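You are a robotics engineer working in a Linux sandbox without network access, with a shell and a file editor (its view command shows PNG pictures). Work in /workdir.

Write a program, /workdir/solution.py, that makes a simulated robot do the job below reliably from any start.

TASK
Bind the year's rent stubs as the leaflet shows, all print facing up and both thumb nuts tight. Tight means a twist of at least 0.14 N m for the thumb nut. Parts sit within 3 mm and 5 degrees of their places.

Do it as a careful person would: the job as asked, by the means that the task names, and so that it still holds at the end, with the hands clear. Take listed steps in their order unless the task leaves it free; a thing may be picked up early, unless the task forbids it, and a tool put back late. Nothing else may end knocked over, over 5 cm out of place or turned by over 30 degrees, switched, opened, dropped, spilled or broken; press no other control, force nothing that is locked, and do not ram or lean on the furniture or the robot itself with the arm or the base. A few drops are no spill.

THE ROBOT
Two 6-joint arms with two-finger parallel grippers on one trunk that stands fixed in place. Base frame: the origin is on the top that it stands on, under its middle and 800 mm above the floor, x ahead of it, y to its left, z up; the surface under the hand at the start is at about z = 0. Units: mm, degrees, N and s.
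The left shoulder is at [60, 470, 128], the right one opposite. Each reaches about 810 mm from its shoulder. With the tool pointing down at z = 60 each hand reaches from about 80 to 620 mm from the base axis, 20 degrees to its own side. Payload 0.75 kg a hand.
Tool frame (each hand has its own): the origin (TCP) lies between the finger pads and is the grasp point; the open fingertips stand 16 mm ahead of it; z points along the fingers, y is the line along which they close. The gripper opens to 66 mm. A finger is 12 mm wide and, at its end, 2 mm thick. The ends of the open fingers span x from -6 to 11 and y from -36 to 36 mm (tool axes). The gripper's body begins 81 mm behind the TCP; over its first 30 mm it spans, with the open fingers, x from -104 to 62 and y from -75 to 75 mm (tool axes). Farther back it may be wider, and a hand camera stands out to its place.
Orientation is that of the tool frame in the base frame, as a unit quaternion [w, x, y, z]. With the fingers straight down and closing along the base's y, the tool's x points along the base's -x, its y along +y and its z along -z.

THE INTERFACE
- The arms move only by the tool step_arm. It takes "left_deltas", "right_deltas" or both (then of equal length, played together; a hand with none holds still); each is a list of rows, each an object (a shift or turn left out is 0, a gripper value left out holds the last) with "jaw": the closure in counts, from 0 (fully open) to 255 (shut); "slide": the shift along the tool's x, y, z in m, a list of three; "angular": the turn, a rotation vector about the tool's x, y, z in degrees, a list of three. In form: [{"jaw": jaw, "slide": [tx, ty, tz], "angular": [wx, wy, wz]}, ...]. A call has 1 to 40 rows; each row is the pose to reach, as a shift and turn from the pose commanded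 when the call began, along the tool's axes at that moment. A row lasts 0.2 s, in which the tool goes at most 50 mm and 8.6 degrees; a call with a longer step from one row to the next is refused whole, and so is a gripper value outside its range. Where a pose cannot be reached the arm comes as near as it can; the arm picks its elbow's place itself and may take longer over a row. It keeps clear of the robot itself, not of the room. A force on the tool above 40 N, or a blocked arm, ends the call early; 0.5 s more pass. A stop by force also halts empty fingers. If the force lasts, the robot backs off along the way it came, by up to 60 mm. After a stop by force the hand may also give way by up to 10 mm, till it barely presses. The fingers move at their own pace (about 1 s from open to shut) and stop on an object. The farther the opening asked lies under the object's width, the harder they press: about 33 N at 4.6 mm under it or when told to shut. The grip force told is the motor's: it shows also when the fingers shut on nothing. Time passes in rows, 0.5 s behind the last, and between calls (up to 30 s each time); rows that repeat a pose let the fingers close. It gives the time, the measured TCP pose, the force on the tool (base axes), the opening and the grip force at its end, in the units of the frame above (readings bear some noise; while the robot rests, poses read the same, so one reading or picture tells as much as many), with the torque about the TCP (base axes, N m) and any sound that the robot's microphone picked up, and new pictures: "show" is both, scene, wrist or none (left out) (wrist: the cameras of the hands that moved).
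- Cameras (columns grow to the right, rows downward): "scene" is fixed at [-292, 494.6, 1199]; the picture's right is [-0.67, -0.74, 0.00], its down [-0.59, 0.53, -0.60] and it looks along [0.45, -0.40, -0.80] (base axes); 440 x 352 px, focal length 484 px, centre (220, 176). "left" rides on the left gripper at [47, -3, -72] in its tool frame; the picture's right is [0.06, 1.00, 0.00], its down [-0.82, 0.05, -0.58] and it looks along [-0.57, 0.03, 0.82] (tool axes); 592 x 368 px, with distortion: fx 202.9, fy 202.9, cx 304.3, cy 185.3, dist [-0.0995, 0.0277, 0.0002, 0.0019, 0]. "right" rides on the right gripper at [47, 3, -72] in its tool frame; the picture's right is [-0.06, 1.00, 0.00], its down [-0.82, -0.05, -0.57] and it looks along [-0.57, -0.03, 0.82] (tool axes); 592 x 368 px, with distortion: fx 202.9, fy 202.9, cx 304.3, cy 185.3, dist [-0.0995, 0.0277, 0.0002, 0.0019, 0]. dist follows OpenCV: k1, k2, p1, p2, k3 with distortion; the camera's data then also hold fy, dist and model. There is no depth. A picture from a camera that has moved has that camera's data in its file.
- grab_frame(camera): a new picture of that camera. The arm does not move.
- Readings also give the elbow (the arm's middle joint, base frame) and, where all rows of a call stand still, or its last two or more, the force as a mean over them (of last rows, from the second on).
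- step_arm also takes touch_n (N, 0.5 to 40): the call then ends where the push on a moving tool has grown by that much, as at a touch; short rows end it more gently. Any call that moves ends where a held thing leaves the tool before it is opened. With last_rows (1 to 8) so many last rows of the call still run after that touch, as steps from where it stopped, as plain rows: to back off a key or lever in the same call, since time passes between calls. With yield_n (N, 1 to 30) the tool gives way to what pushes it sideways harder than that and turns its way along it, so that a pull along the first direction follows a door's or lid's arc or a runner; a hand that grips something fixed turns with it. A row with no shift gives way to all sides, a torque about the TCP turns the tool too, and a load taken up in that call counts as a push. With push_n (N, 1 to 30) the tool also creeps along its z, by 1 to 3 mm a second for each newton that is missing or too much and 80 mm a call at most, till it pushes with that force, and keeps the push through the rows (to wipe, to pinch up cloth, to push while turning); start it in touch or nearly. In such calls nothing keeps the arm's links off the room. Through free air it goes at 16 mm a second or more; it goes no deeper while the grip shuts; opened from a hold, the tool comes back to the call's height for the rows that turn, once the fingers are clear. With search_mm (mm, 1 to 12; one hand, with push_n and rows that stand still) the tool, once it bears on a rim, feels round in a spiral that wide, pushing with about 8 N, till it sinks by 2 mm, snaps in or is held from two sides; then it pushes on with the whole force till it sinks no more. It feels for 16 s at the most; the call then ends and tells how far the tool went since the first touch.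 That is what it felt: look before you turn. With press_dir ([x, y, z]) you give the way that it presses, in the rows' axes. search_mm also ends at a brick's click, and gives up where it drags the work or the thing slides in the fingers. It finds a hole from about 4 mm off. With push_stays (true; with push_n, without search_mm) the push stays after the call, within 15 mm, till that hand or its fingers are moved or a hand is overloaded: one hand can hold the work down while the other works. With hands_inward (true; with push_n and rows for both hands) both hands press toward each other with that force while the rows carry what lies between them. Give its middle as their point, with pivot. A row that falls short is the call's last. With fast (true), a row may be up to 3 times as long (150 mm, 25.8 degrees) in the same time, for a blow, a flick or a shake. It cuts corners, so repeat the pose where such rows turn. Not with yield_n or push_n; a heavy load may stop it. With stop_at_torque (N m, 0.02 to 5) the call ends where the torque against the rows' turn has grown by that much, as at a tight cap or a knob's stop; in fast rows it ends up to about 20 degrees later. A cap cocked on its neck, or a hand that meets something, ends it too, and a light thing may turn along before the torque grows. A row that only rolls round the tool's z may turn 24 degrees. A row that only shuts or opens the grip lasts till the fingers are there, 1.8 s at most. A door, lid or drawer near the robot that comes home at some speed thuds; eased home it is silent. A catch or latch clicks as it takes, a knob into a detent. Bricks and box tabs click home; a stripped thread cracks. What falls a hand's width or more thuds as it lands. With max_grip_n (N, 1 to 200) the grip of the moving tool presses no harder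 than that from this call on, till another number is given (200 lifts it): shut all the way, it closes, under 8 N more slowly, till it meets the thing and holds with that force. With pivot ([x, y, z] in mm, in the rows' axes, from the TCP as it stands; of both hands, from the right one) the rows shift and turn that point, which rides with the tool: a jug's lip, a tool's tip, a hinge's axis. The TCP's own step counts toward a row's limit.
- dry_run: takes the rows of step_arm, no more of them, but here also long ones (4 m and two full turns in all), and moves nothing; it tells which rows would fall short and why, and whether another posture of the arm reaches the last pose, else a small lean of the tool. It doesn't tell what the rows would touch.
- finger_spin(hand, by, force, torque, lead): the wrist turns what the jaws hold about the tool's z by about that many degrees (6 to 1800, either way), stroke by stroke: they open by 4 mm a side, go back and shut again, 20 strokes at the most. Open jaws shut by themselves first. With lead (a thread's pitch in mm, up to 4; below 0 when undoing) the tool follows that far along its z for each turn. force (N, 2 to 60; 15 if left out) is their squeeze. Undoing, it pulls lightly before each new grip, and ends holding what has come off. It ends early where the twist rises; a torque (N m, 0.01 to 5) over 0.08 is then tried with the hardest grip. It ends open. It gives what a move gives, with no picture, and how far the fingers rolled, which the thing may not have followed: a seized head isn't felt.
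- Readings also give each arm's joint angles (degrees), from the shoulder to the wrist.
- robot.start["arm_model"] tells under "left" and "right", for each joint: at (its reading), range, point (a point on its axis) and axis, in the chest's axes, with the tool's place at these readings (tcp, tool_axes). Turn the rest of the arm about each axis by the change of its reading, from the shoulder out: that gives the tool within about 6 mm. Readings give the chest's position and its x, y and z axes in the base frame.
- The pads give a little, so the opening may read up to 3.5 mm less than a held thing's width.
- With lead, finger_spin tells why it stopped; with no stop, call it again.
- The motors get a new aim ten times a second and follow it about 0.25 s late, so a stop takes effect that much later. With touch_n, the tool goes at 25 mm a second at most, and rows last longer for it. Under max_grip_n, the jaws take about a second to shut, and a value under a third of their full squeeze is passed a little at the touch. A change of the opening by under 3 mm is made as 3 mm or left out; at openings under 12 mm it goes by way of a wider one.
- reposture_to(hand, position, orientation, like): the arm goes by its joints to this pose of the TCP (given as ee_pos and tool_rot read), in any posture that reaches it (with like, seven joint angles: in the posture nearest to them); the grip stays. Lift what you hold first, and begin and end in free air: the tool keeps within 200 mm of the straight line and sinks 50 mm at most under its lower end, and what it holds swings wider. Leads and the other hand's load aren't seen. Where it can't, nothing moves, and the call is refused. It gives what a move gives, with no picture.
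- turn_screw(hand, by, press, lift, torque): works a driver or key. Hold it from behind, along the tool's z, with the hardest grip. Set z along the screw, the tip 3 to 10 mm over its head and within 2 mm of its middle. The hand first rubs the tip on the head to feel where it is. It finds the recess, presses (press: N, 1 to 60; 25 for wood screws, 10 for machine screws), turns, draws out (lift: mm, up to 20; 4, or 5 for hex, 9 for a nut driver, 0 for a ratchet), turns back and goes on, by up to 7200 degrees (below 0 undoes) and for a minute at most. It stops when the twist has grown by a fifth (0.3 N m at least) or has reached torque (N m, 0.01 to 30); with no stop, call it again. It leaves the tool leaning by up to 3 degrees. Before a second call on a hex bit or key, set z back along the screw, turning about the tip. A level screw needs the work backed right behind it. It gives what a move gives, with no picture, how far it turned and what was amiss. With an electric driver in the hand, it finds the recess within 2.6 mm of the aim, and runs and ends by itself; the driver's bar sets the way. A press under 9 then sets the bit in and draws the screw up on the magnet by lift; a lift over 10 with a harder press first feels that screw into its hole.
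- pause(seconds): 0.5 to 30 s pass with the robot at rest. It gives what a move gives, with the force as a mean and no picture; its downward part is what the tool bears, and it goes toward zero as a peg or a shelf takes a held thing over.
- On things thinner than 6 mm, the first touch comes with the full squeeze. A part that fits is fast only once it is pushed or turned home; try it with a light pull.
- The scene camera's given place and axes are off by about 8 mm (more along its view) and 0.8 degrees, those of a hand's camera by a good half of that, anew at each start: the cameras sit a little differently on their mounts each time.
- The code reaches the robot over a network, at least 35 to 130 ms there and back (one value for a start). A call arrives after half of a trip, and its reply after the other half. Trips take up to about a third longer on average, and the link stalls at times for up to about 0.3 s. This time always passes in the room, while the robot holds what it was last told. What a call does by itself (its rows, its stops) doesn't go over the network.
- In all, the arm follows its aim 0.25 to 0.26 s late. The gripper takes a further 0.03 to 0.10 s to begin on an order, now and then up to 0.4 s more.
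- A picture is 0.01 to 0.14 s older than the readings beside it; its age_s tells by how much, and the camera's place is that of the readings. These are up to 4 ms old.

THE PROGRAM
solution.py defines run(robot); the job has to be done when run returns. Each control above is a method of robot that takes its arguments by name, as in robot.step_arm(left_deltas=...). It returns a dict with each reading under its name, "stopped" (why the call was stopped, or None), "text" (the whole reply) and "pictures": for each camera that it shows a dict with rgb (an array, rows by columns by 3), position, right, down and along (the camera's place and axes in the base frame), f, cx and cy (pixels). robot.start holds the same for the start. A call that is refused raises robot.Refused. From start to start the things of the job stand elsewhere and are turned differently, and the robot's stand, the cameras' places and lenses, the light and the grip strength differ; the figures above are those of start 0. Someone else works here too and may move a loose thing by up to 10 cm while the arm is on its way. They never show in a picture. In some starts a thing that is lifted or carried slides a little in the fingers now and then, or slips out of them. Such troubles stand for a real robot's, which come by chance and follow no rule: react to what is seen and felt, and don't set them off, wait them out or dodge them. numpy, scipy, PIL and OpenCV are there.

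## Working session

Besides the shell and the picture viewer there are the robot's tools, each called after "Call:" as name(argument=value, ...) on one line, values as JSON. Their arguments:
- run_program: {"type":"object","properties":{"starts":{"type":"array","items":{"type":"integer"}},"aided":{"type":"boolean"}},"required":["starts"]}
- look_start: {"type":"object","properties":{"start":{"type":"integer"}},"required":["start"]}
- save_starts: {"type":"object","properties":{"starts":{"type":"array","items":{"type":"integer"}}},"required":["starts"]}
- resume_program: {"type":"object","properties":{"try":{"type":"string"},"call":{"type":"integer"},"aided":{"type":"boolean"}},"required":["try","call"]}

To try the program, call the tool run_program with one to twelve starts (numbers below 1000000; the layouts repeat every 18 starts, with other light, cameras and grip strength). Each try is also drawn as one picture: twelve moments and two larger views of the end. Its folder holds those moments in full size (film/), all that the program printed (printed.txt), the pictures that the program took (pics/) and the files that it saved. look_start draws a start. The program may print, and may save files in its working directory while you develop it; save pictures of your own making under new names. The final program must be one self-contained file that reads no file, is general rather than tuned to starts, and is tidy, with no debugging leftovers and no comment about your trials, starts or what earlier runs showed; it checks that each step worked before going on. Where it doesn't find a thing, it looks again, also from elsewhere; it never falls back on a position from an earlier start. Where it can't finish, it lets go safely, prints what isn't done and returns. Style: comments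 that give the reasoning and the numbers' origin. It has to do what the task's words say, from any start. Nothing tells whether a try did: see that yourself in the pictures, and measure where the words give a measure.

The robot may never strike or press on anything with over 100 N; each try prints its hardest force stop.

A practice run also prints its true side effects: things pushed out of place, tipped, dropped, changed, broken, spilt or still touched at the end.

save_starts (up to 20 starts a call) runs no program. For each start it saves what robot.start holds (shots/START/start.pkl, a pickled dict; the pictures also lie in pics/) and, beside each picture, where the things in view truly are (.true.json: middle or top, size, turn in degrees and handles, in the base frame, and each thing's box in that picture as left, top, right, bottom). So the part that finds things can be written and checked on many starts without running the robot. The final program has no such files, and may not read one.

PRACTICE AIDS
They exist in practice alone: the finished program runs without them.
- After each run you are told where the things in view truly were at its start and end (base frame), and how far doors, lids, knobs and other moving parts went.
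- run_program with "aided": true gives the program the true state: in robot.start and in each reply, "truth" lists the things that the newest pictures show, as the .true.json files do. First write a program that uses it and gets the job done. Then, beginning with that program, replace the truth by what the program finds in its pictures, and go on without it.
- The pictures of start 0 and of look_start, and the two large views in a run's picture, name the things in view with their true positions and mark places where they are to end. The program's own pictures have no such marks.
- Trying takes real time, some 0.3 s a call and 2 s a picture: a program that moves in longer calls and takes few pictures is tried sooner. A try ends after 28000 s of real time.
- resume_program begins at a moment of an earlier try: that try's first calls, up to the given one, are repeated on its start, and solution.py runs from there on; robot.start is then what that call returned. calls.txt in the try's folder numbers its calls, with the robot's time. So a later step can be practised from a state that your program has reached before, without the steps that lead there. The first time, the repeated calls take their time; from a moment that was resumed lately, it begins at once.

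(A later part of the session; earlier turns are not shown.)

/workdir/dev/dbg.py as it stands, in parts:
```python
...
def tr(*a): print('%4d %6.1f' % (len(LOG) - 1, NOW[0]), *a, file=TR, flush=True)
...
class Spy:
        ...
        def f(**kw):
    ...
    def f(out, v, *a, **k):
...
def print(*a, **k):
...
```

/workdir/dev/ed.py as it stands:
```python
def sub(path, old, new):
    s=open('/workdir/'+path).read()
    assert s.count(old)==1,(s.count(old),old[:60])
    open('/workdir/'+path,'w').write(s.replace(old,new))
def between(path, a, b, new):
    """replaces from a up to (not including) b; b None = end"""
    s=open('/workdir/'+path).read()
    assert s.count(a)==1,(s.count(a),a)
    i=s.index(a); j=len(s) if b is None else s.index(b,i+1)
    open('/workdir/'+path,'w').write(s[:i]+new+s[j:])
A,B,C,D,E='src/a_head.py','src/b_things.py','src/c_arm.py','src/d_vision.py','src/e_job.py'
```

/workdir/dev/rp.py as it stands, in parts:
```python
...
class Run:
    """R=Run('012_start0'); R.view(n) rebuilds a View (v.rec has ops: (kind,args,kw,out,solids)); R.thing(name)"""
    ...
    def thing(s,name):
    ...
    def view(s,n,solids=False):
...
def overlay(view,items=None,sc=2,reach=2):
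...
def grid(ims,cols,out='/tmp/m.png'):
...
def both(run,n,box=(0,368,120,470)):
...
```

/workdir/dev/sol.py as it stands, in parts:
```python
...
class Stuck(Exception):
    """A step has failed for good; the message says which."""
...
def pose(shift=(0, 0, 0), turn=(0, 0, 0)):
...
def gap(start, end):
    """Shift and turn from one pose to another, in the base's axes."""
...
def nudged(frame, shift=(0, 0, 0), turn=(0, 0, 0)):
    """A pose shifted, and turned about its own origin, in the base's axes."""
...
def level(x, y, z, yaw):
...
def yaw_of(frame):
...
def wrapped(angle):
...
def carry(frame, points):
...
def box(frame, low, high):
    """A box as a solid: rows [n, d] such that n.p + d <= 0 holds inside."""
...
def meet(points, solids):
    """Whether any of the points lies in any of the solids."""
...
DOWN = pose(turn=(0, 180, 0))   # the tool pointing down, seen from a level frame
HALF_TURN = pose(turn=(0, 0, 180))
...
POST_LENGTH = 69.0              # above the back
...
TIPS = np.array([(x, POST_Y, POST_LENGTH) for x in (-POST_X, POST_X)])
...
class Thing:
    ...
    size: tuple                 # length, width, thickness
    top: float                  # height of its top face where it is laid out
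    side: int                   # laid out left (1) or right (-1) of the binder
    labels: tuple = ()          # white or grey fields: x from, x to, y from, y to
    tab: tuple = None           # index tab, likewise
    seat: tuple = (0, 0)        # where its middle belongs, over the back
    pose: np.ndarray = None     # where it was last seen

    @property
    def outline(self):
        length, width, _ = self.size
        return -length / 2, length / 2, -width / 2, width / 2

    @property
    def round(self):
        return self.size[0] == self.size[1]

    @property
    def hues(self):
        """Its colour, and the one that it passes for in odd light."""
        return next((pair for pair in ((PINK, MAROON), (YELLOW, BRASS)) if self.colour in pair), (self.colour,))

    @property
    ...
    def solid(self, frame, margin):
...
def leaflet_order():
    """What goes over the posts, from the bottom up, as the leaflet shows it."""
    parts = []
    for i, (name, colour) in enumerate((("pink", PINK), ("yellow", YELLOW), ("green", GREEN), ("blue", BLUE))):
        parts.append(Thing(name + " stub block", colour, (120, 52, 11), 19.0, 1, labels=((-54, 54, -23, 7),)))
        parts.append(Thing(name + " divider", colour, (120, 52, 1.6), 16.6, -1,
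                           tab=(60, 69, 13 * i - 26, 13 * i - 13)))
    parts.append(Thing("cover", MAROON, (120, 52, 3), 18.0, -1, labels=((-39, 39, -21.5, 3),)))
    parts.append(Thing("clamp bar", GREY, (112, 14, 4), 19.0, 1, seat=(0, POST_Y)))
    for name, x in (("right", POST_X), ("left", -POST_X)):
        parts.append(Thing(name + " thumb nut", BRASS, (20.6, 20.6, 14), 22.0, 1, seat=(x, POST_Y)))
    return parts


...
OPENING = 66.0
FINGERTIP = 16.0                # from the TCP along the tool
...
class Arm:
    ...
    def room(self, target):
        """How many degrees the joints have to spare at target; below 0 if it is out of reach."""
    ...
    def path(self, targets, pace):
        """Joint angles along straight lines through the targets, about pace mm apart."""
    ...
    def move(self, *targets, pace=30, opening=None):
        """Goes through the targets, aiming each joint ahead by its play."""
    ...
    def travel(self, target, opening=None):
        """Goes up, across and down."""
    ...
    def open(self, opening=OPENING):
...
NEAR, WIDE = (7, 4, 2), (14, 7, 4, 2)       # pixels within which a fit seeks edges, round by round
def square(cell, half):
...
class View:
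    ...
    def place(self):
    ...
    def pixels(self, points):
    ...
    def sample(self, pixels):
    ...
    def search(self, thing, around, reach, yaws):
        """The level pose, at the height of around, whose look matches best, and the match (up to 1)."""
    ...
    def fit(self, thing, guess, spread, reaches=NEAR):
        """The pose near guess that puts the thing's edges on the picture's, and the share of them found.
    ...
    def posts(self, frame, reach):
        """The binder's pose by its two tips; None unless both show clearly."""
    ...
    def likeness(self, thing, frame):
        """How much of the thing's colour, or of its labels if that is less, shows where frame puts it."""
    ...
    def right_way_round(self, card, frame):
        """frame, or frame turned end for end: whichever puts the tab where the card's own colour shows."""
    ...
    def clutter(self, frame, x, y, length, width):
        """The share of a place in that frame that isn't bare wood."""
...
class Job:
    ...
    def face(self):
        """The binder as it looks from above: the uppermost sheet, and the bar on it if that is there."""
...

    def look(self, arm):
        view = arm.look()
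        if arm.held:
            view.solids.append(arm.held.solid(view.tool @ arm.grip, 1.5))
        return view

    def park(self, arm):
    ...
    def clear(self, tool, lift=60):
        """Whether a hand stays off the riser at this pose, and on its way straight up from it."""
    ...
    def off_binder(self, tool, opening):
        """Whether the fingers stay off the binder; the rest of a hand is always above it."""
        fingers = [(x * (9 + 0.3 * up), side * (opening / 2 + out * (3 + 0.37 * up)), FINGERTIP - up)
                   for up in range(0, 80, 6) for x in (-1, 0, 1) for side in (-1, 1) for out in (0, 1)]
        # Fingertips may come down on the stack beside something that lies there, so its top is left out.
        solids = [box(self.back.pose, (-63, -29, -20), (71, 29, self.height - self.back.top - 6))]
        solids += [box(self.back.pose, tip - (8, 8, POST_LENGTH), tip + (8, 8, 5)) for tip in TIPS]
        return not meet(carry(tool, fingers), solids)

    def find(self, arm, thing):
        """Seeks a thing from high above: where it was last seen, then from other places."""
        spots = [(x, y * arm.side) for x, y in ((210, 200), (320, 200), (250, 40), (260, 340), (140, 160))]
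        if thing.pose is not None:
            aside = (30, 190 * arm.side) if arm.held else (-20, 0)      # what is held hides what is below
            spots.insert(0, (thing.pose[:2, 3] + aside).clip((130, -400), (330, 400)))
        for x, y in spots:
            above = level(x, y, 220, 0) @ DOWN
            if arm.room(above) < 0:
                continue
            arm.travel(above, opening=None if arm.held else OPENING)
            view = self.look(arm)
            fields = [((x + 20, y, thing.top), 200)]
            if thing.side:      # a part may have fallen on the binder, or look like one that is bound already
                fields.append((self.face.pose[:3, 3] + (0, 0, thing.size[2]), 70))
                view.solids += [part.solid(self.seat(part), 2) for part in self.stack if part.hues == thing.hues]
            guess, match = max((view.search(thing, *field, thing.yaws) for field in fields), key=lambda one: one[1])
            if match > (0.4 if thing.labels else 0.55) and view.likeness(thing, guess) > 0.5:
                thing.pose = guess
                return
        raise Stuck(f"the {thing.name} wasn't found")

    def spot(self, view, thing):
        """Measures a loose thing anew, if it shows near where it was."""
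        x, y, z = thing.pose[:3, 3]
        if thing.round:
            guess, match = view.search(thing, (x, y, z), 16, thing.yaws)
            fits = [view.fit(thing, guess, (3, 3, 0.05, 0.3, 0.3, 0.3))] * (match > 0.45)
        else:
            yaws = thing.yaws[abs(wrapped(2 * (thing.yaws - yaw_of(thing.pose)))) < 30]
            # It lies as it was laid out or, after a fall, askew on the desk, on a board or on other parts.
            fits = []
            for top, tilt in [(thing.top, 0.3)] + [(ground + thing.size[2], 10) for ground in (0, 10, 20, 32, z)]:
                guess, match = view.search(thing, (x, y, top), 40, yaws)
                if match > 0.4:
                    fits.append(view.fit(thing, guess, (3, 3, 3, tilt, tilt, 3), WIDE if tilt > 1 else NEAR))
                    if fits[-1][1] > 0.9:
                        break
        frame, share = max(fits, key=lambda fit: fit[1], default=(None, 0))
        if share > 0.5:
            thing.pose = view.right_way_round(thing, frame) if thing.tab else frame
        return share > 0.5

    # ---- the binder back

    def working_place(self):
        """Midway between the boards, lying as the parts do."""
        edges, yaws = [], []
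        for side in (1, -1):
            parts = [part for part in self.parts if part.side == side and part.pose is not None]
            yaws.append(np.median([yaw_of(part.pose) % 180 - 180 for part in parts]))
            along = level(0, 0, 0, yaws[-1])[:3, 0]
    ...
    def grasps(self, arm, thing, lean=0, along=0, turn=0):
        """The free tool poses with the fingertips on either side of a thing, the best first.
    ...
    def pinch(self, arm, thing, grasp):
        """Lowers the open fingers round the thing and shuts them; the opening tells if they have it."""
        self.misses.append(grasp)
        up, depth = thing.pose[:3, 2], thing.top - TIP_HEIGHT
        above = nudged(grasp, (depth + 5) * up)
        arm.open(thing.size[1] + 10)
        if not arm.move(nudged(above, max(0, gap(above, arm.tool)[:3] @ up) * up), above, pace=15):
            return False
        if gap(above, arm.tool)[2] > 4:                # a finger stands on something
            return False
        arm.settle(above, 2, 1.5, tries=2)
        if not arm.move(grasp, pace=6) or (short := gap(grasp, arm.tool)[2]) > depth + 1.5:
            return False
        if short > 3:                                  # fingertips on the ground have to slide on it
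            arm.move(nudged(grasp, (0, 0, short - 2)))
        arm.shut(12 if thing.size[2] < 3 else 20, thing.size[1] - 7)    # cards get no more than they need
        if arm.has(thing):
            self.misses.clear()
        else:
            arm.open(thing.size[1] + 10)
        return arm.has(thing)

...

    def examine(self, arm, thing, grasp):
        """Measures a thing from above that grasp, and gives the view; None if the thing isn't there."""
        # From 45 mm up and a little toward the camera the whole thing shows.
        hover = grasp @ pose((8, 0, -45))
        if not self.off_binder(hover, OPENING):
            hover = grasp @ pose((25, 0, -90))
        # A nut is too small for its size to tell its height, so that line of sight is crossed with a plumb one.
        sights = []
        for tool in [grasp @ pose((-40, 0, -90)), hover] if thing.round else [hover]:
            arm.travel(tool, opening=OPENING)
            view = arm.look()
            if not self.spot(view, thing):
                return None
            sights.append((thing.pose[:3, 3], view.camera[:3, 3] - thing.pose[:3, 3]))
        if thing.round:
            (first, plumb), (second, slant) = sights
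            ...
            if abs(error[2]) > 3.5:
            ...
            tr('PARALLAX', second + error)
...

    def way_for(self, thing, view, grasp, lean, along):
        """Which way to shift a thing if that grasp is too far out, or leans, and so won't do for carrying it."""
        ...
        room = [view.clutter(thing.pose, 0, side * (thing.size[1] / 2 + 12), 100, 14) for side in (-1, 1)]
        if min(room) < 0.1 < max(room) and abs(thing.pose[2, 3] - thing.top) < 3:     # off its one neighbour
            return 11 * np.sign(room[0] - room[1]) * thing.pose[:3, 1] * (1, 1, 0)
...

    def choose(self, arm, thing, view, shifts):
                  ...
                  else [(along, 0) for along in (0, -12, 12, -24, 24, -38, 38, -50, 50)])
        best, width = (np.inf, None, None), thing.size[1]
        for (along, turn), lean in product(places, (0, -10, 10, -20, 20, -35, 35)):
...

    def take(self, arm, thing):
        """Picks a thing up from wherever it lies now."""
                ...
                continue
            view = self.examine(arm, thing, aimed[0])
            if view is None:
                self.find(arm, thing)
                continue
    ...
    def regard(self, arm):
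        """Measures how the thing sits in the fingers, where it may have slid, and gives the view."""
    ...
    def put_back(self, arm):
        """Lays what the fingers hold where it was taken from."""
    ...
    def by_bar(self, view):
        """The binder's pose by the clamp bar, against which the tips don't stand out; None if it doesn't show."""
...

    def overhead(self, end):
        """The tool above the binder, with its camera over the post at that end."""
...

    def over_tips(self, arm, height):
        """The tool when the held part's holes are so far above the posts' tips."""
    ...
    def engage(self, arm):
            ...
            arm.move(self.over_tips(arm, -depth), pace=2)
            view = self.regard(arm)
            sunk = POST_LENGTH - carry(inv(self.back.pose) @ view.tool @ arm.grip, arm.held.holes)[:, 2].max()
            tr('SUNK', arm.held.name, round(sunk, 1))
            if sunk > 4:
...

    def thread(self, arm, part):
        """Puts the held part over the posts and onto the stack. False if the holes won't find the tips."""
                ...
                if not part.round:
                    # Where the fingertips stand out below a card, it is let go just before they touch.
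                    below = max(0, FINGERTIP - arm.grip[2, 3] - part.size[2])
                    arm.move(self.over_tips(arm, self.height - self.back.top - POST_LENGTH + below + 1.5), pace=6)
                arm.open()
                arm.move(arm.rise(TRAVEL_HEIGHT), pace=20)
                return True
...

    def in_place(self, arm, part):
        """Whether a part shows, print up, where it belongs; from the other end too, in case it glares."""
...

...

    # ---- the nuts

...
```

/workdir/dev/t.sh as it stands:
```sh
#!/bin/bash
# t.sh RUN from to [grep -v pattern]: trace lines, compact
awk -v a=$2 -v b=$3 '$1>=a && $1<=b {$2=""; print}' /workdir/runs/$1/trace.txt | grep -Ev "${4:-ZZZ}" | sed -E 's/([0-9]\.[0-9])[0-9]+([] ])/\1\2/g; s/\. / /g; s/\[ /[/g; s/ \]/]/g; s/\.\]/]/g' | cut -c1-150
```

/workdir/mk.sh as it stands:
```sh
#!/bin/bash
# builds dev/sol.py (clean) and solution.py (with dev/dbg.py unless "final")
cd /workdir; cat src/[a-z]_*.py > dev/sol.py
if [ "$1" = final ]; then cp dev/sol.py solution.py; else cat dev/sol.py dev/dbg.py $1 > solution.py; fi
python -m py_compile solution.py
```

View /workdir/runs/031_start5/film.png

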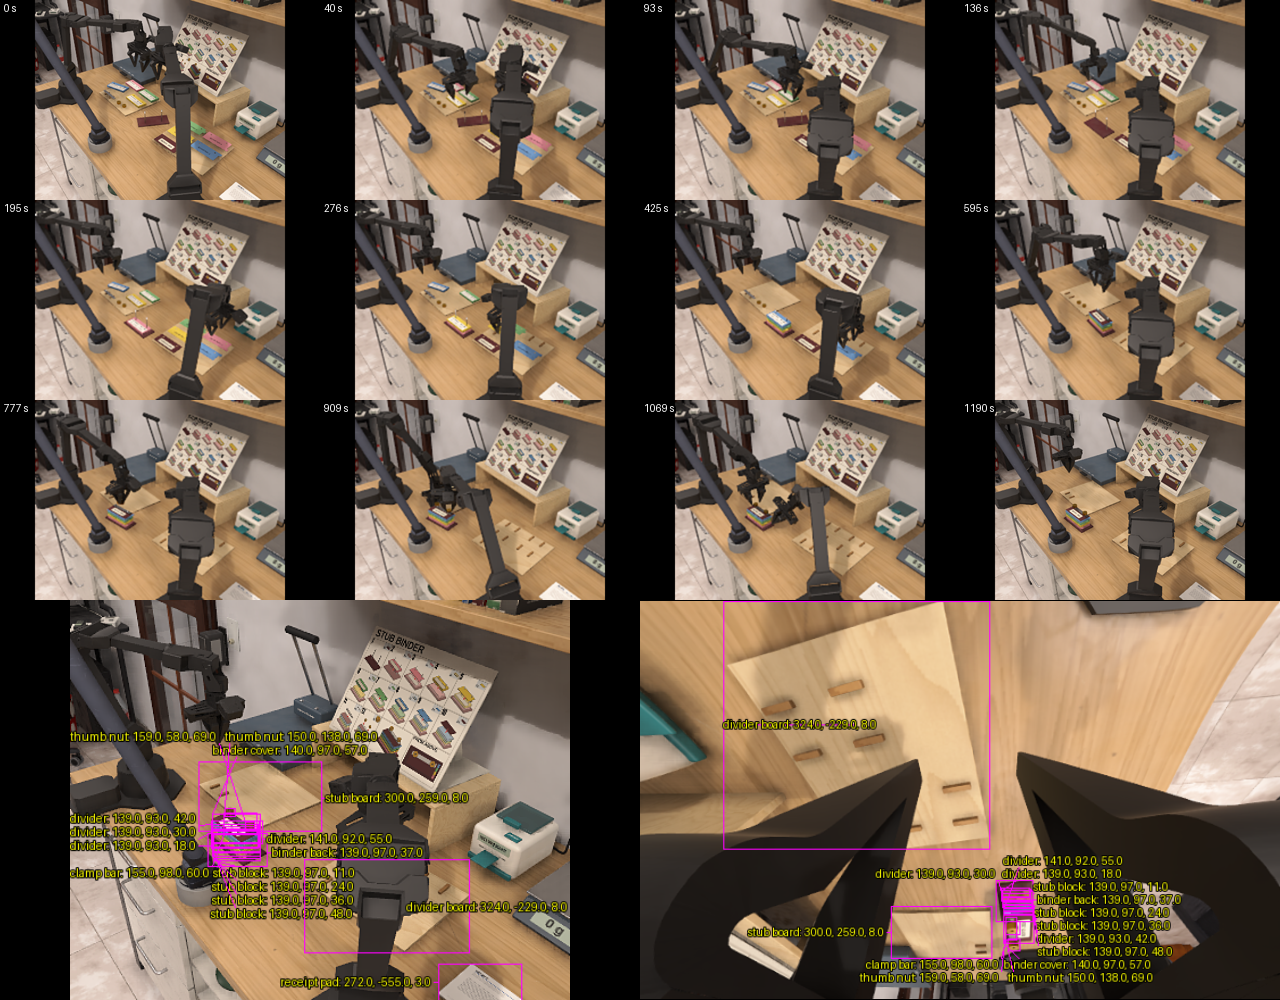

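```bash
cd /workdir && dev/t.sh 031_start6 280 312; echo; dev/t.sh 031_start5 312 330 "move"; echo;  dev/t.sh 031_start2 69 100
```

```text
280  move r [220 -300 180] err [0.2 0.6 1.3 0.0 -0.1 0.0] F [2.9, 3.7, 1.6] w 66.0
280  == add ['clamp bar']
280  == take ['left', 'clamp bar']
280  == find ['left', 'clamp bar']
281  move l [210 200 220] err [-1.4 -0.8 -1.2 0.2 0.3 -0.3] F [-3.4, 6.3, -4.2] w 66.0
282  v77 search clamp bar [234 354 -90] match 0.88
282  v77 search clamp bar [193.9 26.3 -96] match 0.50
283  move l [234 362 72] err [0.8 0.7 -2.2 0.1 0.0 -0.2] F [0.3, -1.2, 2.6] w 66.0
284  SPOT v78 clamp bar True [235.1 354.9 19.5] yaw -93 tilt [0 -0] share 1.00
284  CHOICE 0 0 0 0.0 0.0 [0 0 0]
286  move l [235 355 41] err [-0.1 -0.6 -0.2 0.0 0.0 -0.0] F [0.4, -0.4, 2.2] w 24.1
287  move l [235 355 28] err [0.7 -1.1 -0.5 0.1 0.2 -0.0] F [0.1, -1.5, 3.3] w 24.1
288  shut 13.3 16.3
289  move l [235 355 58] err [0.8 -0.6 1.0 -0.0 -0.3 0.5] F [-0.7, 1.5, -5.7] w 13.3
290  v79 fit clamp bar z 50.8 d [0.1 0.7 -1.0 0.1 -1.3 -0.5] share 0.85
290  == thread ['left', 'clamp bar']
291  move l [150 100 113] err [-2.3 0.4 -0.5 0.0 0.1 -0.1] F [0.3, 0.9, 2.2] w 13.3
292  v80 fit clamp bar z 104.1 d [0.2 0.2 -0 0.0 1.3 0.2] share 0.56
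292  v80 posts [0.0 -0.2 -0] [0.7 0.6]
293  move l [218 38 92] err [-0.3 0.0 1.7 -0.2 0.1 0.2] F [0.0, -2.5, 1.4] w 13.3
294  move l [218 38 91] err [0.0 0.3 0.0 0.0 0.0 -0.1] F [-3.4, 6.1, -0.2] w 13.3
295  move l [218 38 83] err [-0.6 -0.2 -0.2 0.1 0.0 0.0] F [-0.5, 0.7, 1.7] w 13.3
296  v81 fit clamp bar z 75.9 d [-0.5 -0.1 1.1 -0.0 -0.4 -0.4] share 0.86
296  SUNK clamp bar 2.8
297  move l [218 38 78] err [-0.0 -0.2 -0.1 0.0 0 0.0] F [-0.4, 0.1, 2.8] w 13.3
298  v82 fit clamp bar z 71.3 d [0.0 0.0 0.3 -0.0 0.4 0] share 0.86
298  SUNK clamp bar 7.4
299  move l [218 38 77] err [0.1 -0.9 1.0 -0.1 -0.1 0.0] F [2.8, -8.5, 2.5] w 13.3
301  move l [211 36 120] err [-0.0 0.2 -1.6 -0.0 -0.0 -0.0] F [-0.5, 1.5, -3.8] w 66.0
302  move l [219 39 115] err [0.8 0.6 -0.5 -0.0 -0.2 -0.0] F [1.0, -2.8, 2.8] w 66.0
303  INPLACE clamp bar 0.69
304  move l [219 39 115] err [-0.2 -1.0 1.1 -0.1 -0.0 -0.0] F [1.8, -1.6, 3.1] w 66.0
305  INPLACE clamp bar 0.67
305  == find ['left', 'clamp bar']
306  move l [184 40 220] err [0.2 0.0 -0.9 0.1 -0.0 0.2] F [2.1, -2.5, -2.4] w 66.0
307  v85 search clamp bar [216.0 41.5 -102] match 0.51
307  v85 search clamp bar [204.0 29.5 -102] match 0.50
308  move l [210 200 220] err [0.8 -0.8 0.7 -0.2 0.0 0.3] F [2.6, -6.8, 2.5] w 66.0
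309  v86 search clamp bar [246 4 -102] match 0.64
309  v86 search clamp bar [232.0 29.5 -102] match 0.52
309  == take ['left', 'clamp bar']
310  move l [251 28 118] err [-1.6 1.3 -0.8 0.0 -0.0 0.1] F [-0.9, 3.9, 0.5] w 66.0
311  SPOT v87 clamp bar False [246 4 19] yaw -102 tilt [-0 0] share 0.30
311  == find ['left', 'clamp bar']
312  move l [226 4 220] err [-0.5 -1.0 0.9 0.0 0.1 -0.1] F [-4.9, 13.3, -5.8] w 66.0

315  shut 13.2 19.3
317  v87 fit clamp bar z 49.7 d [0.4 0.3 -0.9 -0.2 -1.6 -0.8] share 0.96
317  == thread ['left', 'clamp bar']
319  v88 fit clamp bar z 103.3 d [0.2 0.1 1.1 -0.0 1.5 0.5] share 0.60
319  v88 posts [-0.5 -0.7 0.3] [0.7 0.6]
323  v89 fit clamp bar z 74.9 d [-0.4 -0.1 0.4 0.3 0.2 -0.4] share 0.90
323  SUNK clamp bar 3.9
325  v90 fit clamp bar z 71.9 d [0.0 0.0 0.2 0.2 0.3 0] share 0.80
325  SUNK clamp bar 6.8
330  INPLACE clamp bar 0.67

69  SPOT v26 pink stub block True [373.4 338.2 19.3] yaw -91 tilt [-0 -0] share 1.00
69  CHOICE 0 0 0 0.6 0.8 [0 -0 0]
69  CHOICE 24 0 -20 0.0 0.5 [-11 0.1 0]
69  == shift ['left', 'pink stub block']
71  move l [373 320 40] err [1.1 1.4 5.9 -0.4 -0.3 0.0] F [-5.4, 4.1, 18.7] w 60.6
72  move l [374 346 73] err [-0.1 0.4 -0.6 -0.0 -0.0 0] F [1.0, 1.0, 2.2] w 65.5
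73  SPOT v27 pink stub block True [373.7 338.1 19.5] yaw -91 tilt [-0 -0] share 1.00
73  CHOICE 0 0 0 0.5 0.8 [0 -0 0]
75  move l [374 338 40] err [-0.0 -1.3 1.5 -0.0 0.0 0.1] F [-2.6, 1.4, 11.3] w 61.0
76  move l [374 338 40] err [0.0 -1.6 1.6 -0.0 -0.0 0.0] F [-3.4, -0.9, 11.9] w 61.0
77  move l [374 338 40] err [0.0 -1.5 1.6 -0.1 -0.0 -0.0] F [-2.0, -1.6, 11.0] w 61.0
78  TEXT step_arm stopped in row 5 (left hand): the force on the tool passed its limit at 44 N (the readings are from after the stop); the commanded p
78  move l [374 338 28] err [-0.1 -1.6 13.7 -0.2 -0.6 -0.0] F [-2.7, 0.9, 3.2] w 61.2 STOPPED
79  move l [374 337 120] err [-0.0 0.6 -2.0 0.0 -0.2 -0.0] F [1.0, 0.4, -4.4] w 58.1
81  move l [374 346 73] err [0.3 2.0 -2.1 0.0 0.2 -0.0] F [1.6, -1.3, 2.5] w 65.9
82  SPOT v28 pink stub block True [373.5 338.0 19.6] yaw -91 tilt [-0 -0] share 1.00
82  CHOICE 0 0 -10 0.5 1.0 [0.5 30 0]
82  CHOICE -12 0 0 0.6 0.9 [0 -0 0]
84  move l [374 350 41] err [0.3 0.9 2.5 0.0 -0.2 -0.1] F [-2.6, 0.1, 14.6] w 61.0
85  move l [374 350 41] err [0.2 0.4 2.3 -0.0 -0.3 0.1] F [-2.4, 2.2, 12.7] w 61.0
86  move l [374 350 41] err [0.1 -0.1 1.8 0.0 0.0 0.1] F [-10.4, 3.1, 9.6] w 61.0
87  TEXT step_arm stopped in row 5 (left hand): the force on the tool passed its limit at 46 N (the readings are from after the stop); the commanded p
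87  move l [374 350 28] err [-0.0 -0.4 14.3 -0.0 -0.4 -0.0] F [-3.5, 0.8, 4.7] w 61.2 STOPPED
88  move l [374 350 120] err [0.2 0.2 -0.3 -0.0 -0.2 -0.0] F [0.2, 0.6, -4.1] w 58.1
90  move l [374 346 73] err [-0.0 0.2 -3.8 0.1 0.5 0.0] F [1.5, -0.1, 3.3] w 65.9
91  SPOT v29 pink stub block True [373.6 338.1 19.5] yaw -91 tilt [-0 -0] share 1.00
91  CHOICE 0 0 -10 0.6 1.0 [0.5 30 0]
91  CHOICE 38 0 -35 0.0 1.0 [-11 0.1 0]
91  == shift ['left', 'pink stub block']
93  move l [373 309 39] err [-0.1 1.8 -3.5 0.4 0.4 -0.1] F [1.2, -0.6, 2.7] w 61.9
94  move l [373 309 39] err [-1.0 1.0 -3.2 0.3 0.3 -0.1] F [5.4, -0.3, -3.3] w 61.9
95  move l [373 309 39] err [0.8 0.3 0.1 0.0 -0.0 0.1] F [0.9, 1.2, -4.6] w 61.9
96  move l [373 309 27] err [1.1 -2.9 1.6 -0.2 -0.5 -0.5] F [1.2, -1.7, 7.9] w 61.9
97  shut 51.9 18.2
98  move l [362 309 27] err [1.5 0.9 0.8 0.0 -0.4 -0] F [0.2, 2.7, 10.1] w 51.9
100  move l [363 346 73] err [-0.3 0.5 -2.0 0.1 0.3 -0.1] F [1.3, 0.2, 3.3] w 65.7
```

```bash
cd /workdir && python - <<'E'
import sys; sys.path.insert(0,'/workdir/dev')
from rp import *
ims=[]
for r,n in (('031_start6',82),('031_start6',83),('031_start5',91)):
    ims+=[cv2.resize(i,None,fx=2,fy=2,interpolation=cv2.INTER_NEAREST) for i in both(r,n,(0,270,220,400))]
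grid([ims[0]]+ims[2:],5)
E
```

```text
(no output)
```

View /tmp/m.png

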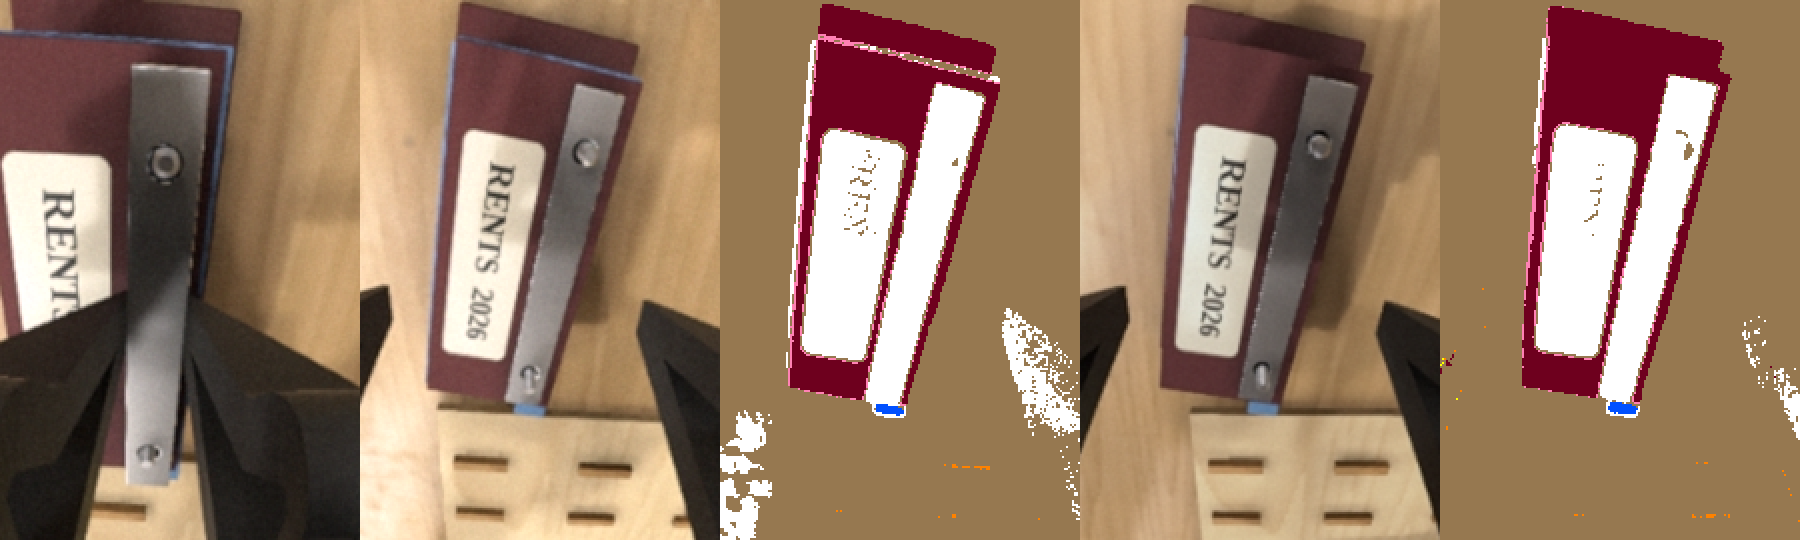

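```bash
cd /workdir && dev/t.sh 031_start9 321 350 move; dev/t.sh 031_start3 256 290 "move"; python - <<'E'
import sys; sys.path.insert(0,'/workdir/dev')
from rp import *
ims=[]
for r in ('031_start9','031_start1'):
    R=Run(r); ns=[n for n,x in enumerate(R.V) if x['by'].startswith('examine') and 'nut' in x['ops'][0][1][0]][:2]
    for n in ns+[ns[-1]+1,ns[-1]+2]:
        v=R.view(n); f=[o for o in v.rec['ops'] if o[0]=='fit'][0][3][0]; u=(v.pixels(f[:3,3])*4).astype(int)
        im=overlay(v,[(R.job.nuts[0],f)],4); im=cv2.copyMakeBorder(im,150,150,150,150,0); ims.append(im[u[1]:u[1]+300,u[0]:u[0]+300])
grid(ims,4)
E
```

```text
321  == add ['right thumb nut']
321  == take ['left', 'right thumb nut']
321  == find ['left', 'right thumb nut']
323  v91 search right thumb nut [274 132 -90] match 0.91
323  v91 search right thumb nut [169.6 -73.1 -90] match 0.18
325  SPOT v92 right thumb nut True [273.6 131.6 22] yaw -90 tilt [0 -0] share 0.71
327  SPOT v93 right thumb nut True [273.4 129.9 22.0] yaw -90 tilt [-0 0] share 0.87
327  PARALLAX [273.6 131.8 26.0]
327  CHOICE 0 0 0 0.0 0.0 [-0 -0 0]
331  shut 19.6 17.3
333  v94 fit right thumb nut z 55.3 d [0.3 -0.2 0 0.0 -0.0 0] share 1.00
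333  == thread ['left', 'right thumb nut']
335  v95 fit right thumb nut z 107.3 d [-0.1 -0.0 0 0.0 0.0 0] share 1.00
335  v95 search cover [205.6 -9.1 -95.4] match 0.33
335  v95 fit clamp bar z 63.4 d [3.7 0.4 0 -0 0 -0.1] share 0.78
341  v96 fit right thumb nut z 91.6 d [-0.0 0.0 0 -0.0 0.1 -0] share 1.00
341  SUNK right thumb nut -2.6
344  v97 fit right thumb nut z 99.7 d [-0.1 -0.0 0 -0.0 0.1 -0] share 1.00
344  v97 search cover [205.7 -8.8 -95.5] match 0.34
344  v97 fit clamp bar z 63.4 d [3.3 0.2 0 -0 0 0.1] share 0.75
350  v98 fit right thumb nut z 91.2 d [0.1 0.0 0 0.0 0.2 -0] share 1.00
350  SUNK right thumb nut -2.2
256  TEXT step_arm stopped in row 12 (right hand): the held thing left the tool; the commanded pose is now the measured one
257  == find ['right', 'blue divider']
261  v74 search blue divider [170.9 -58.2 -24] match 0.92
261  v74 search blue divider [137.9 -37.1 150] match 0.43
261  == take ['right', 'blue divider']
263  SPOT v75 blue divider True [168.1 -56.8 16.2] yaw 156 tilt [-11 -5] share 1.00
265  SPOT v76 blue divider True [167.8 -56.8 16.2] yaw -24 tilt [11 6] share 1.00
265  CHOICE -12 0 -10 0.5 0.9 [-29.6 4.6 0]
265  CHOICE -24 0 0 0.1 0.7 [-21.5 9.6 -0]
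265  CHOICE -38 0 0 0.0 0.3 [-34.0 15.2 -0]
265  == shift ['right', 'blue divider']
268  TEXT step_arm right hand out of reach, approached as far as the arm can: row 12 (row 12: the arm would meet the robot's body; short by 1.0 mm and
272  SPOT v77 blue divider True [168.0 -56.8 16.1] yaw -24 tilt [11 6] share 1.00
272  CHOICE -12 0 -10 0.1 0.8 [-29.6 4.2 0]
272  CHOICE -24 0 0 0.0 0.3 [-21.5 9.5 -0]
272  == shift ['right', 'blue divider']
276  shut 51.2 12.4
277  TEXT step_arm right hand out of reach, approached as far as the arm can: row 2 (row 2: the arm would meet the robot's body; short by 8.0 mm and 1
282  SPOT v78 blue divider True [162.0 -53.8 15.0] yaw -23 tilt [10 6] share 1.00
284  SPOT v79 blue divider True [162.0 -53.7 15.6] yaw -23 tilt [10 6] share 1.00
284  CHOICE 0 0 -35 0.3 1.9 [-28.7 8.4 0]
284  CHOICE -12 0 0 0.0 0.2 [-0 -0 0]
288  shut 51.2 12.1
290  v80 fit blue divider z 44.7 d [-0.3 -0.0 -0.2 0.0 -0.3 -0.0] share 1.00
290  == thread ['right', 'blue divider']
```

View /tmp/m.png

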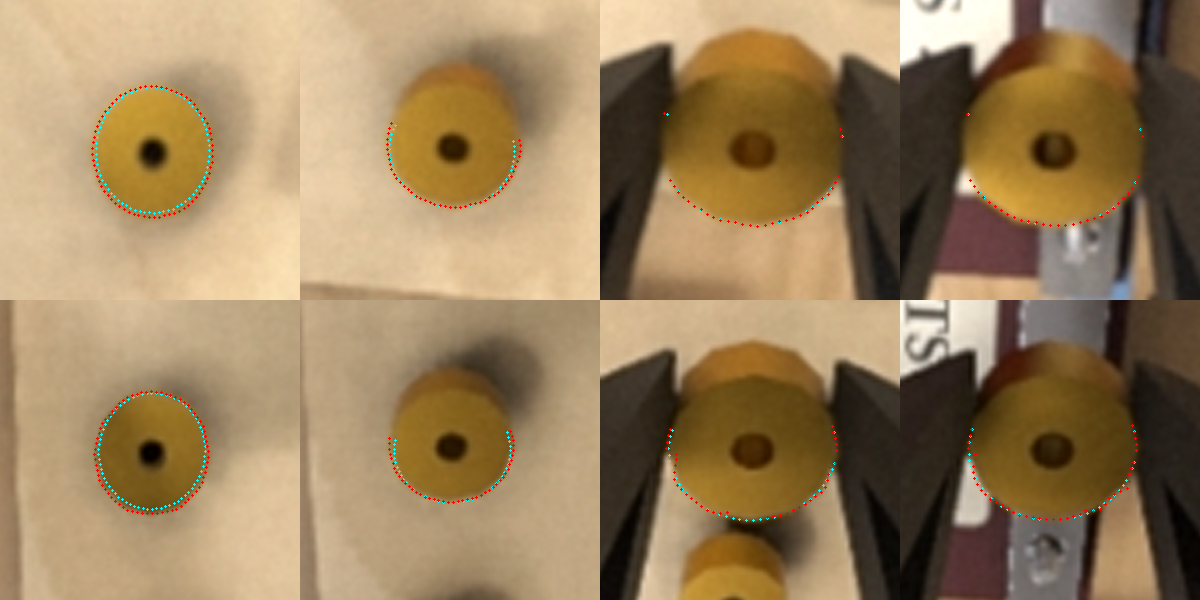

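```bash
cd /workdir && cat > /tmp/g.py <<'E'
import sys; sys.path.insert(0,'/workdir/dev')
from rp import *
def bore(self, frame):
    cell, half = 0.2, 25
    x, y = square(cell, half + 15)
    plane = carry(frame, np.stack([x, y, 0 * x], -1))
    away = np.hypot(*square(cell, half)) - 2.8
    rim = away * np.exp(-away ** 2 / 2)
    weights = rim.clip(0) / rim.clip(0).sum() - rim.clip(None, 0) / rim.clip(None, 0).sum()
    _, contrast, _, at = cv2.minMaxLoc(cv2.matchTemplate(np.log(self.sample(self.pixels(plane))[...,1]+10), weights.astype(np.float32), cv2.TM_CCORR))
    return plane[at[1] + half, at[0] + half], contrast
if __name__=='__main__':
  for s in (1,2,3,5,6,9):
    R=Run('031_start%d'%s); nut=R.job.nuts[0]
    ns=[n for n,x in enumerate(R.V) if x['by'].startswith('examine') and 'nut' in x['ops'][0][1][0]]
    for n in [n for n in ns if n+1 in ns][:2]:
        P=[];o=''
        for k in (n,n+1,n+2,n+3):
            v=R.view(k); f=[o_ for o_ in v.rec['ops'] if o_[0]=='fit'][0][3][0]; b,c=bore(v,f); P.append((b,v.camera[:3,3]-b))
            if k==n:
                f2,_=v.fit(nut,f,(9,9,90,.1,.1,.1)); d=20.6*(v.camera[2,3]-22)/(v.camera[2,3]-f2[2,3]); o+=' d %.1f'%d
            o+=' | %s c%.2f'%(carry(inv(f),b)[:2].round(1),c)
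        (a,pl),(b,sl)=P[:2]; z=(b+sl*np.linalg.lstsq(np.c_[sl,pl],a-b,rcond=None)[0][0])[2]
        print(s,n,'z %.1f'%z,o)
E
python /tmp/g.py
```

```text
1 96 z 23.7  d 22.0 | [0.4 0. ] c1.17 | [-0.8 -0.2] c1.00 | [-0.2  0. ] c0.69 | [-0.2  0. ] c0.76
1 126 z 23.2  d 22.2 | [0.4 0. ] c1.03 | [-1.  -0.2] c0.98 | [-0.2  0. ] c0.68 | [-0.2  0. ] c0.75
2 98 z 23.4  d 21.9 | [0.4 0. ] c1.37 | [-0.8  0. ] c0.97 | [-0.2 -0.2] c0.36 | [-0.2  0. ] c0.55
2 108 z 23.0  d 21.9 | [0.4 0. ] c1.29 | [-1. -0.] c0.99 | [0. 0.] c0.43 | [-0.2  0. ] c0.64
3 105 z 23.3  d 22.1 | [0.4 0.2] c1.30 | [-1.   0.2] c1.10 | [-0.4  0. ] c0.52 | [-0.4  0. ] c0.45
3 115 z 23.2  d 22.1 | [0.4 0.2] c1.21 | [-0.8  0.2] c1.13 | [-0.2  0. ] c0.44 | [-0.2  0. ] c0.58
5 135 z 22.7  d 22.1 | [ 0.4 -0. ] c1.19 | [-1.  0.] c0.97 | [-0.4 -0. ] c0.56 | [-0.2  0. ] c0.39
5 149 z 24.3  d 22.1 | [0.2 0. ] c1.07 | [-0.8  0. ] c0.95 | [-0.4  0. ] c0.50 | [-0.4 -0. ] c0.40
6 131 z 22.8  d 22.0 | [ 0.4 -0. ] c1.06 | [-1.  -0.2] c0.74 | [-0.2  0.2] c0.70 | [0. 0.] c1.01
6 155 z 23.8  d 22.0 | [ 0.4 -0. ] c1.03 | [-1.  0.] c0.95 | [-0.2  0. ] c0.58 | [0.  0.2] c0.98
9 92 z 23.2  d 21.8 | [0.4 0. ] c1.02 | [-0.8  0.2] c0.90 | [-0.2  0. ] c0.58 | [-0.2  0.2] c0.83Traceback (most recent call last):
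  File "/tmp/g.py", line 19, in <module>
    v=R.view(k); f=[o_ for o_ in v.rec['ops'] if o_[0]=='fit'][0][3][0]; b,c=bore(v,f); P.append((b,v.camera[:3,3]-b))
                   ~~~~~~~~~~~~~~~~~~~~~~~~~~~~~~~~~~~~~~~~~~~^^^
IndexError: list index out of range
```

```bash
cd /workdir && dev/t.sh 031_start5 69 86; grep -h "roll" runs/031*/trace.txt | awk '{print $12}' | sort -n | head -2; cat > /tmp/e.py <<'EOF'
import sys; sys.path.insert(0,'/workdir/dev')
from ed import *
sub(B,"(20.6, 20.6, 14)","(21.8, 21.8, 14)")
between(E,"    def find(self","    # ---- the binder back",'''    def find(self, arm, thing):
        """Seeks a thing from high above: where it was last seen, then, if in doubt, from other places."""
        spots = [(x, y * arm.side) for x, y in ((210, 200), (320, 200), (250, 40), (260, 340), (140, 160))]
        if thing.pose is not None:
            aside = (30, 190 * arm.side) if arm.held else (-20, 0)      # what is held hides what is below
            spots.insert(0, (thing.pose[:2, 3] + aside).clip((140, -400), (330, 400)))
        least = 0.4 if thing.labels else 0.55
        best, thing.pose = least, None
        for x, y in spots:
            above = level(x, y, 220, 0) @ DOWN
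            if best > least + 0.15 or arm.room(above) < 0:
                continue
            arm.travel(above, opening=None if arm.held else OPENING)
            view, found = self.look(arm), []
            if thing.side:      # a part may have fallen on the binder, or look like one that is bound already
                view.solids += [part.solid(self.seat(part), 2) for part in self.stack if part.hues == thing.hues]
                found.append(view.search(thing, self.face.pose[:3, 3] + (0, 0, thing.size[2]), 70, thing.yaws))
                found = [one for one in found if view.likeness(thing, one[0]) > 0.8]
                view.solids.append(self.bulk(2))
            found.append(view.search(thing, (x + 20, y, thing.top), 200, thing.yaws))
            if view.likeness(thing, found[-1][0]) < 0.5:
                found.pop()
            for guess, match in found:
                if match > best:
                    best, thing.pose = match, guess
        if thing.pose is None:
            raise Stuck(f"the {thing.name} wasn't found")

    def spot(self, view, thing):
        """Measures a loose thing anew, if it shows near where it was."""
        x, y, z = thing.pose[:3, 3]
        yaws = thing.yaws[abs(wrapped(2 * (thing.yaws - yaw_of(thing.pose)))) < (181 if thing.round else 30)]
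        # It lies as it was laid out or, after a fall, askew on the desk, on a board or on other parts.
        if thing.round:
            ways = [(thing.top, 0.05, 0.3), (z, 10, 0.3)]
        else:
            ways = [(thing.top, 3, 0.3)] + [(top, 10, 10) for top in (z, *thing.size[2] + np.array([0, 10, 20, 32]))]
        fits = []
        for top, rise, tilt in ways:
            guess, match = view.search(thing, (x, y, top), 16 if thing.round else 40, yaws)
            if match > 0.4:
                fits.append(view.fit(thing, guess, (3, 3, rise, tilt, tilt, 3), WIDE if tilt > 1 else NEAR))
                if fits[-1][1] > 0.9:
                    break
        frame, share = max(fits, key=lambda fit: fit[1], default=(None, 0))
        if share > 0.5:
            thing.pose = view.right_way_round(thing, frame) if thing.tab else frame
        return share > 0.5

''')
sub(E,'''        solids = [box(self.back.pose, (-63, -29, -20), (71, 29, self.height - self.back.top - 6))]
        solids += [box(self.back.pose, tip - (8, 8, POST_LENGTH), tip + (8, 8, 5)) for tip in TIPS]
        return not meet(carry(tool, fingers), solids)''','''        posts = [box(self.back.pose, tip - (8, 8, POST_LENGTH), tip + (8, 8, 5)) for tip in TIPS]
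        return not meet(carry(tool, fingers), posts + [self.bulk(-6)])''')
sub(E,"    def look(self, arm):",'''    def bulk(self, above):
        """The stack with its tabs as a solid, 3 mm wider all round and up to so far above its top."""
        return box(self.back.pose, (-63, -29, -20), (72, 29, self.height - self.back.top + above))

    def look(self, arm):''')
between(E,"    def examine(self","    def way_for",'''    def hover(self, thing, grasp):
        """Where to measure a thing from: 45 mm up it shows whole. A nut's size tells its height only from right above."""
        near, far = (grasp @ pose((-38 if thing.round else 8, 0, -up)) for up in (45, 90))
        return near if self.off_binder(near, OPENING) else far

''')
sub(E,'''            view = self.examine(arm, thing, aimed[0])
            if view is None:
''','''            arm.travel(self.hover(thing, aimed[0]), opening=OPENING)
            view = arm.look()
            if not self.spot(view, thing):
''')
between(E,"        best, width = (np.inf","    def take(self",'''        # What shows beside a thing that lies askew or high may be under it, and then does no harm.
        dread = 2 if thing.lies_level else 0.8
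        best, width = (np.inf, None, None), thing.size[1]
        for (along, turn), lean in product(places, (0, -10, 10, -20, 20, -35, 35)):
            cost = (1 + shifts / 2) * norm((along, 2 * lean, turn / 3)) / 120
            for grasp in self.grasps(arm, thing, lean, along, turn) if cost < best[0] else ():
                frame = thing.pose @ level(0, 0, 0, turn)
                middle = carry(inv(frame) @ grasp, (0, 0, FINGERTIP - 10))[0]       # of the fingers' last 20 mm
                crowd = max(view.clutter(frame, middle, side * (width / 2 + 9.5), 28 + 2 * abs(middle - along), 9)
                            for side in (-1, 1))
                choice = (cost + min(4 * crowd, dread), grasp, self.way_for(thing, view, grasp, lean, along))
                free = all(self.off_binder(tool, width + 10) and self.clear(tool, 10)
                           for tool in (grasp, nudged(grasp, choice[2])))
                stale = any(norm(gap(tool, miss)) < 9 for tool in (grasp, grasp @ HALF_TURN) for miss in self.misses)
                if choice[0] < best[0] and free and not stale:
                    best = choice
                    tr('CHOICE', along, turn, lean, round(crowd, 2), round(choice[0], 2), choice[2])
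        return best[1:]

''')
sub(E,"and abs(thing.pose[2, 3] - thing.top) < 3:     # off","and thing.lies_level:        # off")
sub(B,'''    @property
    def hues(self):''','''    @property
    def lies_level(self):
        """Whether it lies as flat and as high as it was laid out."""
        return abs(self.pose[2, 3] - self.top) < 4 and self.pose[2, 2] > np.cos(np.radians(3))

    @property
    def hues(self):''')
sub(E,'''        if not arm.move(nudged(above, max(0, gap(above, arm.tool)[:3] @ up) * up), above, pace=15):
            return False
        if gap(above, arm.tool)[2] > 4:                # a finger stands on something
            return False
''','''        arrived = arm.move(nudged(above, max(0, gap(above, arm.tool)[:3] @ up) * up), above, pace=15)
        if not arrived or gap(above, arm.tool)[2] > 4 or arm.push > 10:
            return False                               # a finger stands on something
''')
sub(E,'''                    # Where the fingertips stand out below a card, it is let go just before they touch.
                    below = max(0, FINGERTIP - arm.grip[2, 3] - part.size[2])
                    arm.move(self.over_tips(arm, self.height - self.back.top - POST_LENGTH + below + 1.5), pace=6)
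                arm.open()
''','''                    # Fingertips that stand out below a part must not touch the stack, or they drag it as they open.
                    below = max(0, FINGERTIP + 2 - arm.grip[2, 3] - part.size[2])
                    arm.move(self.over_tips(arm, min(self.height - self.back.top - POST_LENGTH + below + 1.5, -6)), pace=6)
                arm.open(part.size[1] + 8)
''')
sub(E,'''            view = self.regard(arm)
            frame = self.by_bar(view) if part.round else view.posts(self.back.pose, 9)
''','''            frame = self.binder_in(self.regard(arm), 9)
''')
sub(E,"    def overhead(self",'''    def binder_in(self, view, reach):
        return self.by_bar(view) if self.bar in self.stack else view.posts(self.back.pose, reach)

    def overhead(self''')
between(E,"    def in_place(self","    # ---- the nuts",'''    def confirm(self, arm, part):
        """Counts a part to the stack if it shows there, print up; from the other end too, in case it glares."""
        self.stack.append(part)
        for end in (-arm.side, arm.side):
            arm.travel(self.overhead(end), opening=OPENING)
            view, like = arm.look(), 0
            for again in (False, True):     # the binder may have shifted as the part went down
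                if again and (frame := self.binder_in(view, 16)) is not None:
                    self.back.pose = frame
                    view.place()
                seat = self.seat(part)
                like = max(view.likeness(part, seat @ pose((x, y, 0))) for x, y in product(range(-4, 5, 2), repeat=2))
                tr('INPLACE', part.name, round(like, 2))
                if like > 0.75:
                    part.pose = seat
                    return True
        self.stack.pop()
        return False

    def add(self, part):
        arm = self.arms[int(part.side < 0)]
        for _ in range(10):
            try:
                self.take(arm, part)
                if self.thread(arm, part):
                    part.pose = self.face.pose
                else:
                    self.put_back(arm)
            except Dropped:
                part.pose = arm.tool @ arm.grip
                arm.open(part.size[1] + 8)
            # What slips out right over the posts may well end up on them.
            if norm(gap(part.pose, self.back.pose)[:2]) < 50 and self.confirm(arm, part):
                return self.park(arm)
            self.find(arm, part)
        raise Stuck(f"the {part.name} wouldn't go over the posts")

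''')
EOF
python /tmp/e.py && ./mk.sh
```

```text
69  SPOT v26 pink stub block True [387.3 333.9 20.0] yaw -88 tilt [0 -0] share 0.99
69  CHOICE 0 0 0 0.5 0.8 [0 0 0]
69  CHOICE 24 0 0 0.0 0.3 [-10.9 -0.3 0]
69  CHOICE 38 0 0 0.0 0.3 [-10.9 -0.3 0]
69  == shift ['left', 'pink stub block']
71  move l [388 296 41] err [0.3 -0.7 -1.3 -0.1 -0.1 -0.0] F [1.4, -1.2, 3.3] w 62.0
72  move l [388 296 29] err [0.6 0.7 -1.3 0.1 0.3 0.0] F [-0.1, 0.1, 3.0] w 62.0
73  shut 51.5 18.0
74  move l [378 296 29] err [0.8 -0.2 -1.0 0.0 -0.0 0.0] F [2.2, 0.6, 3.2] w 51.5
76  move l [376 342 74] err [0.8 1.6 -0.8 0.1 0.0 0.1] F [1.3, 0.3, 2.3] w 65.3
77  SPOT v27 pink stub block True [379.5 332.3 20.3] yaw -89 tilt [0 -0] share 1.00
77  CHOICE 0 0 0 0.6 0.8 [0 0 0]
77  CHOICE 24 0 0 0.0 0.3 [0.5 -23.9 0]
77  == shift ['left', 'pink stub block']
79  move l [380 308 41] err [0.8 -1.3 -1.1 -0.1 -0.1 -0.0] F [1.5, -0.4, 2.9] w 62.4
80  move l [380 308 29] err [-0.0 -0.6 0.2 -0.2 -0.0 -0.1] F [-0.3, -1.4, 4.5] w 62.4
81  shut 51.2 19.3
82  move l [381 284 29] err [-0.4 1.2 -1.0 0.2 0.0 -0.0] F [-0.1, 1.1, 3.9] w 51.2
84  move l [380 317 74] err [0.3 -0.3 -1.2 0.1 0.1 0.0] F [0.9, -0.7, 2.5] w 66.0
85  SPOT v28 pink stub block True [380.1 309.7 19.8] yaw -88 tilt [-0 -0] share 0.99
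85  CHOICE 0 0 0 0.0 0.0 [0 -0 0]
16.8
18.5
```

```bash
cd /workdir && grep -h "roll" runs/031*/trace.txt | awk '{print $12}' | sort -n | head -30 | tr '\n' ' '; grep -B8 -A6 "w 16.8" runs/031*/trace.txt | grep -v move | cut -c16-130; python - <<'E'
import sys; sys.path.insert(0,'/workdir/dev')
from rp import *
grid(both('031_start5',26,(0,260,150,450))+both('031_start5',27,(0,260,150,450)),4)
E
```

```text
16.8 18.5 18.6 18.8 18.8 19.1 19.1 19.1 19.1 19.1 19.1 19.1 19.1 19.1 19.1 19.1 19.1 19.1 19.3 19.3 19.3 19.3 19.3 19.4 19.4 19.4 19.4 19.4 19.4 19.4 /trace.txt- 702 1091.5 STROKE False [ 0.04  0.01 -0.01  0.01  0.01  0.07] fric 0.111
/trace.txt- 703 1095.2    roll -165 -> 164.4 twist -0.11 push -1.7 w 40.6 [164.86 147.89  94.8 ] 
/trace.txt- 704 1095.2 v181 fit left thumb nut z 76.9 d [ 0.66 -0.19  0.   -0.    0.   -0.  ] share 0.78
/trace.txt- 706 1097.2    shut 20.5 32.7
/trace.txt- 707 1098.5    roll -98 -> 99.4 twist 0.21 push -4.7 w 19.1 [166.61 146.32  81.8 ] 
/trace.txt- 708 1099.9    roll -49 -> 50.5 twist 0.23 push -5.1 w 19.1 [166.71 145.94  81.8 ] 
/trace.txt- 709 1101.1    roll -8 -> 9.2 twist 0.32 push 2.2 w 18.8 [168.56 151.53  81.7 ] 
/trace.txt: 710 1102.1    roll 12 -> -11.0 twist 0.04 push 6.7 w 16.8 [170.33 154.33  81.47] 
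/trace.txt- 715 1113.1 == hold_down ['right']
/trace.txt- 717 1116.9 v182 search cover [150.72  97.67 -79.48] match 0.45
```

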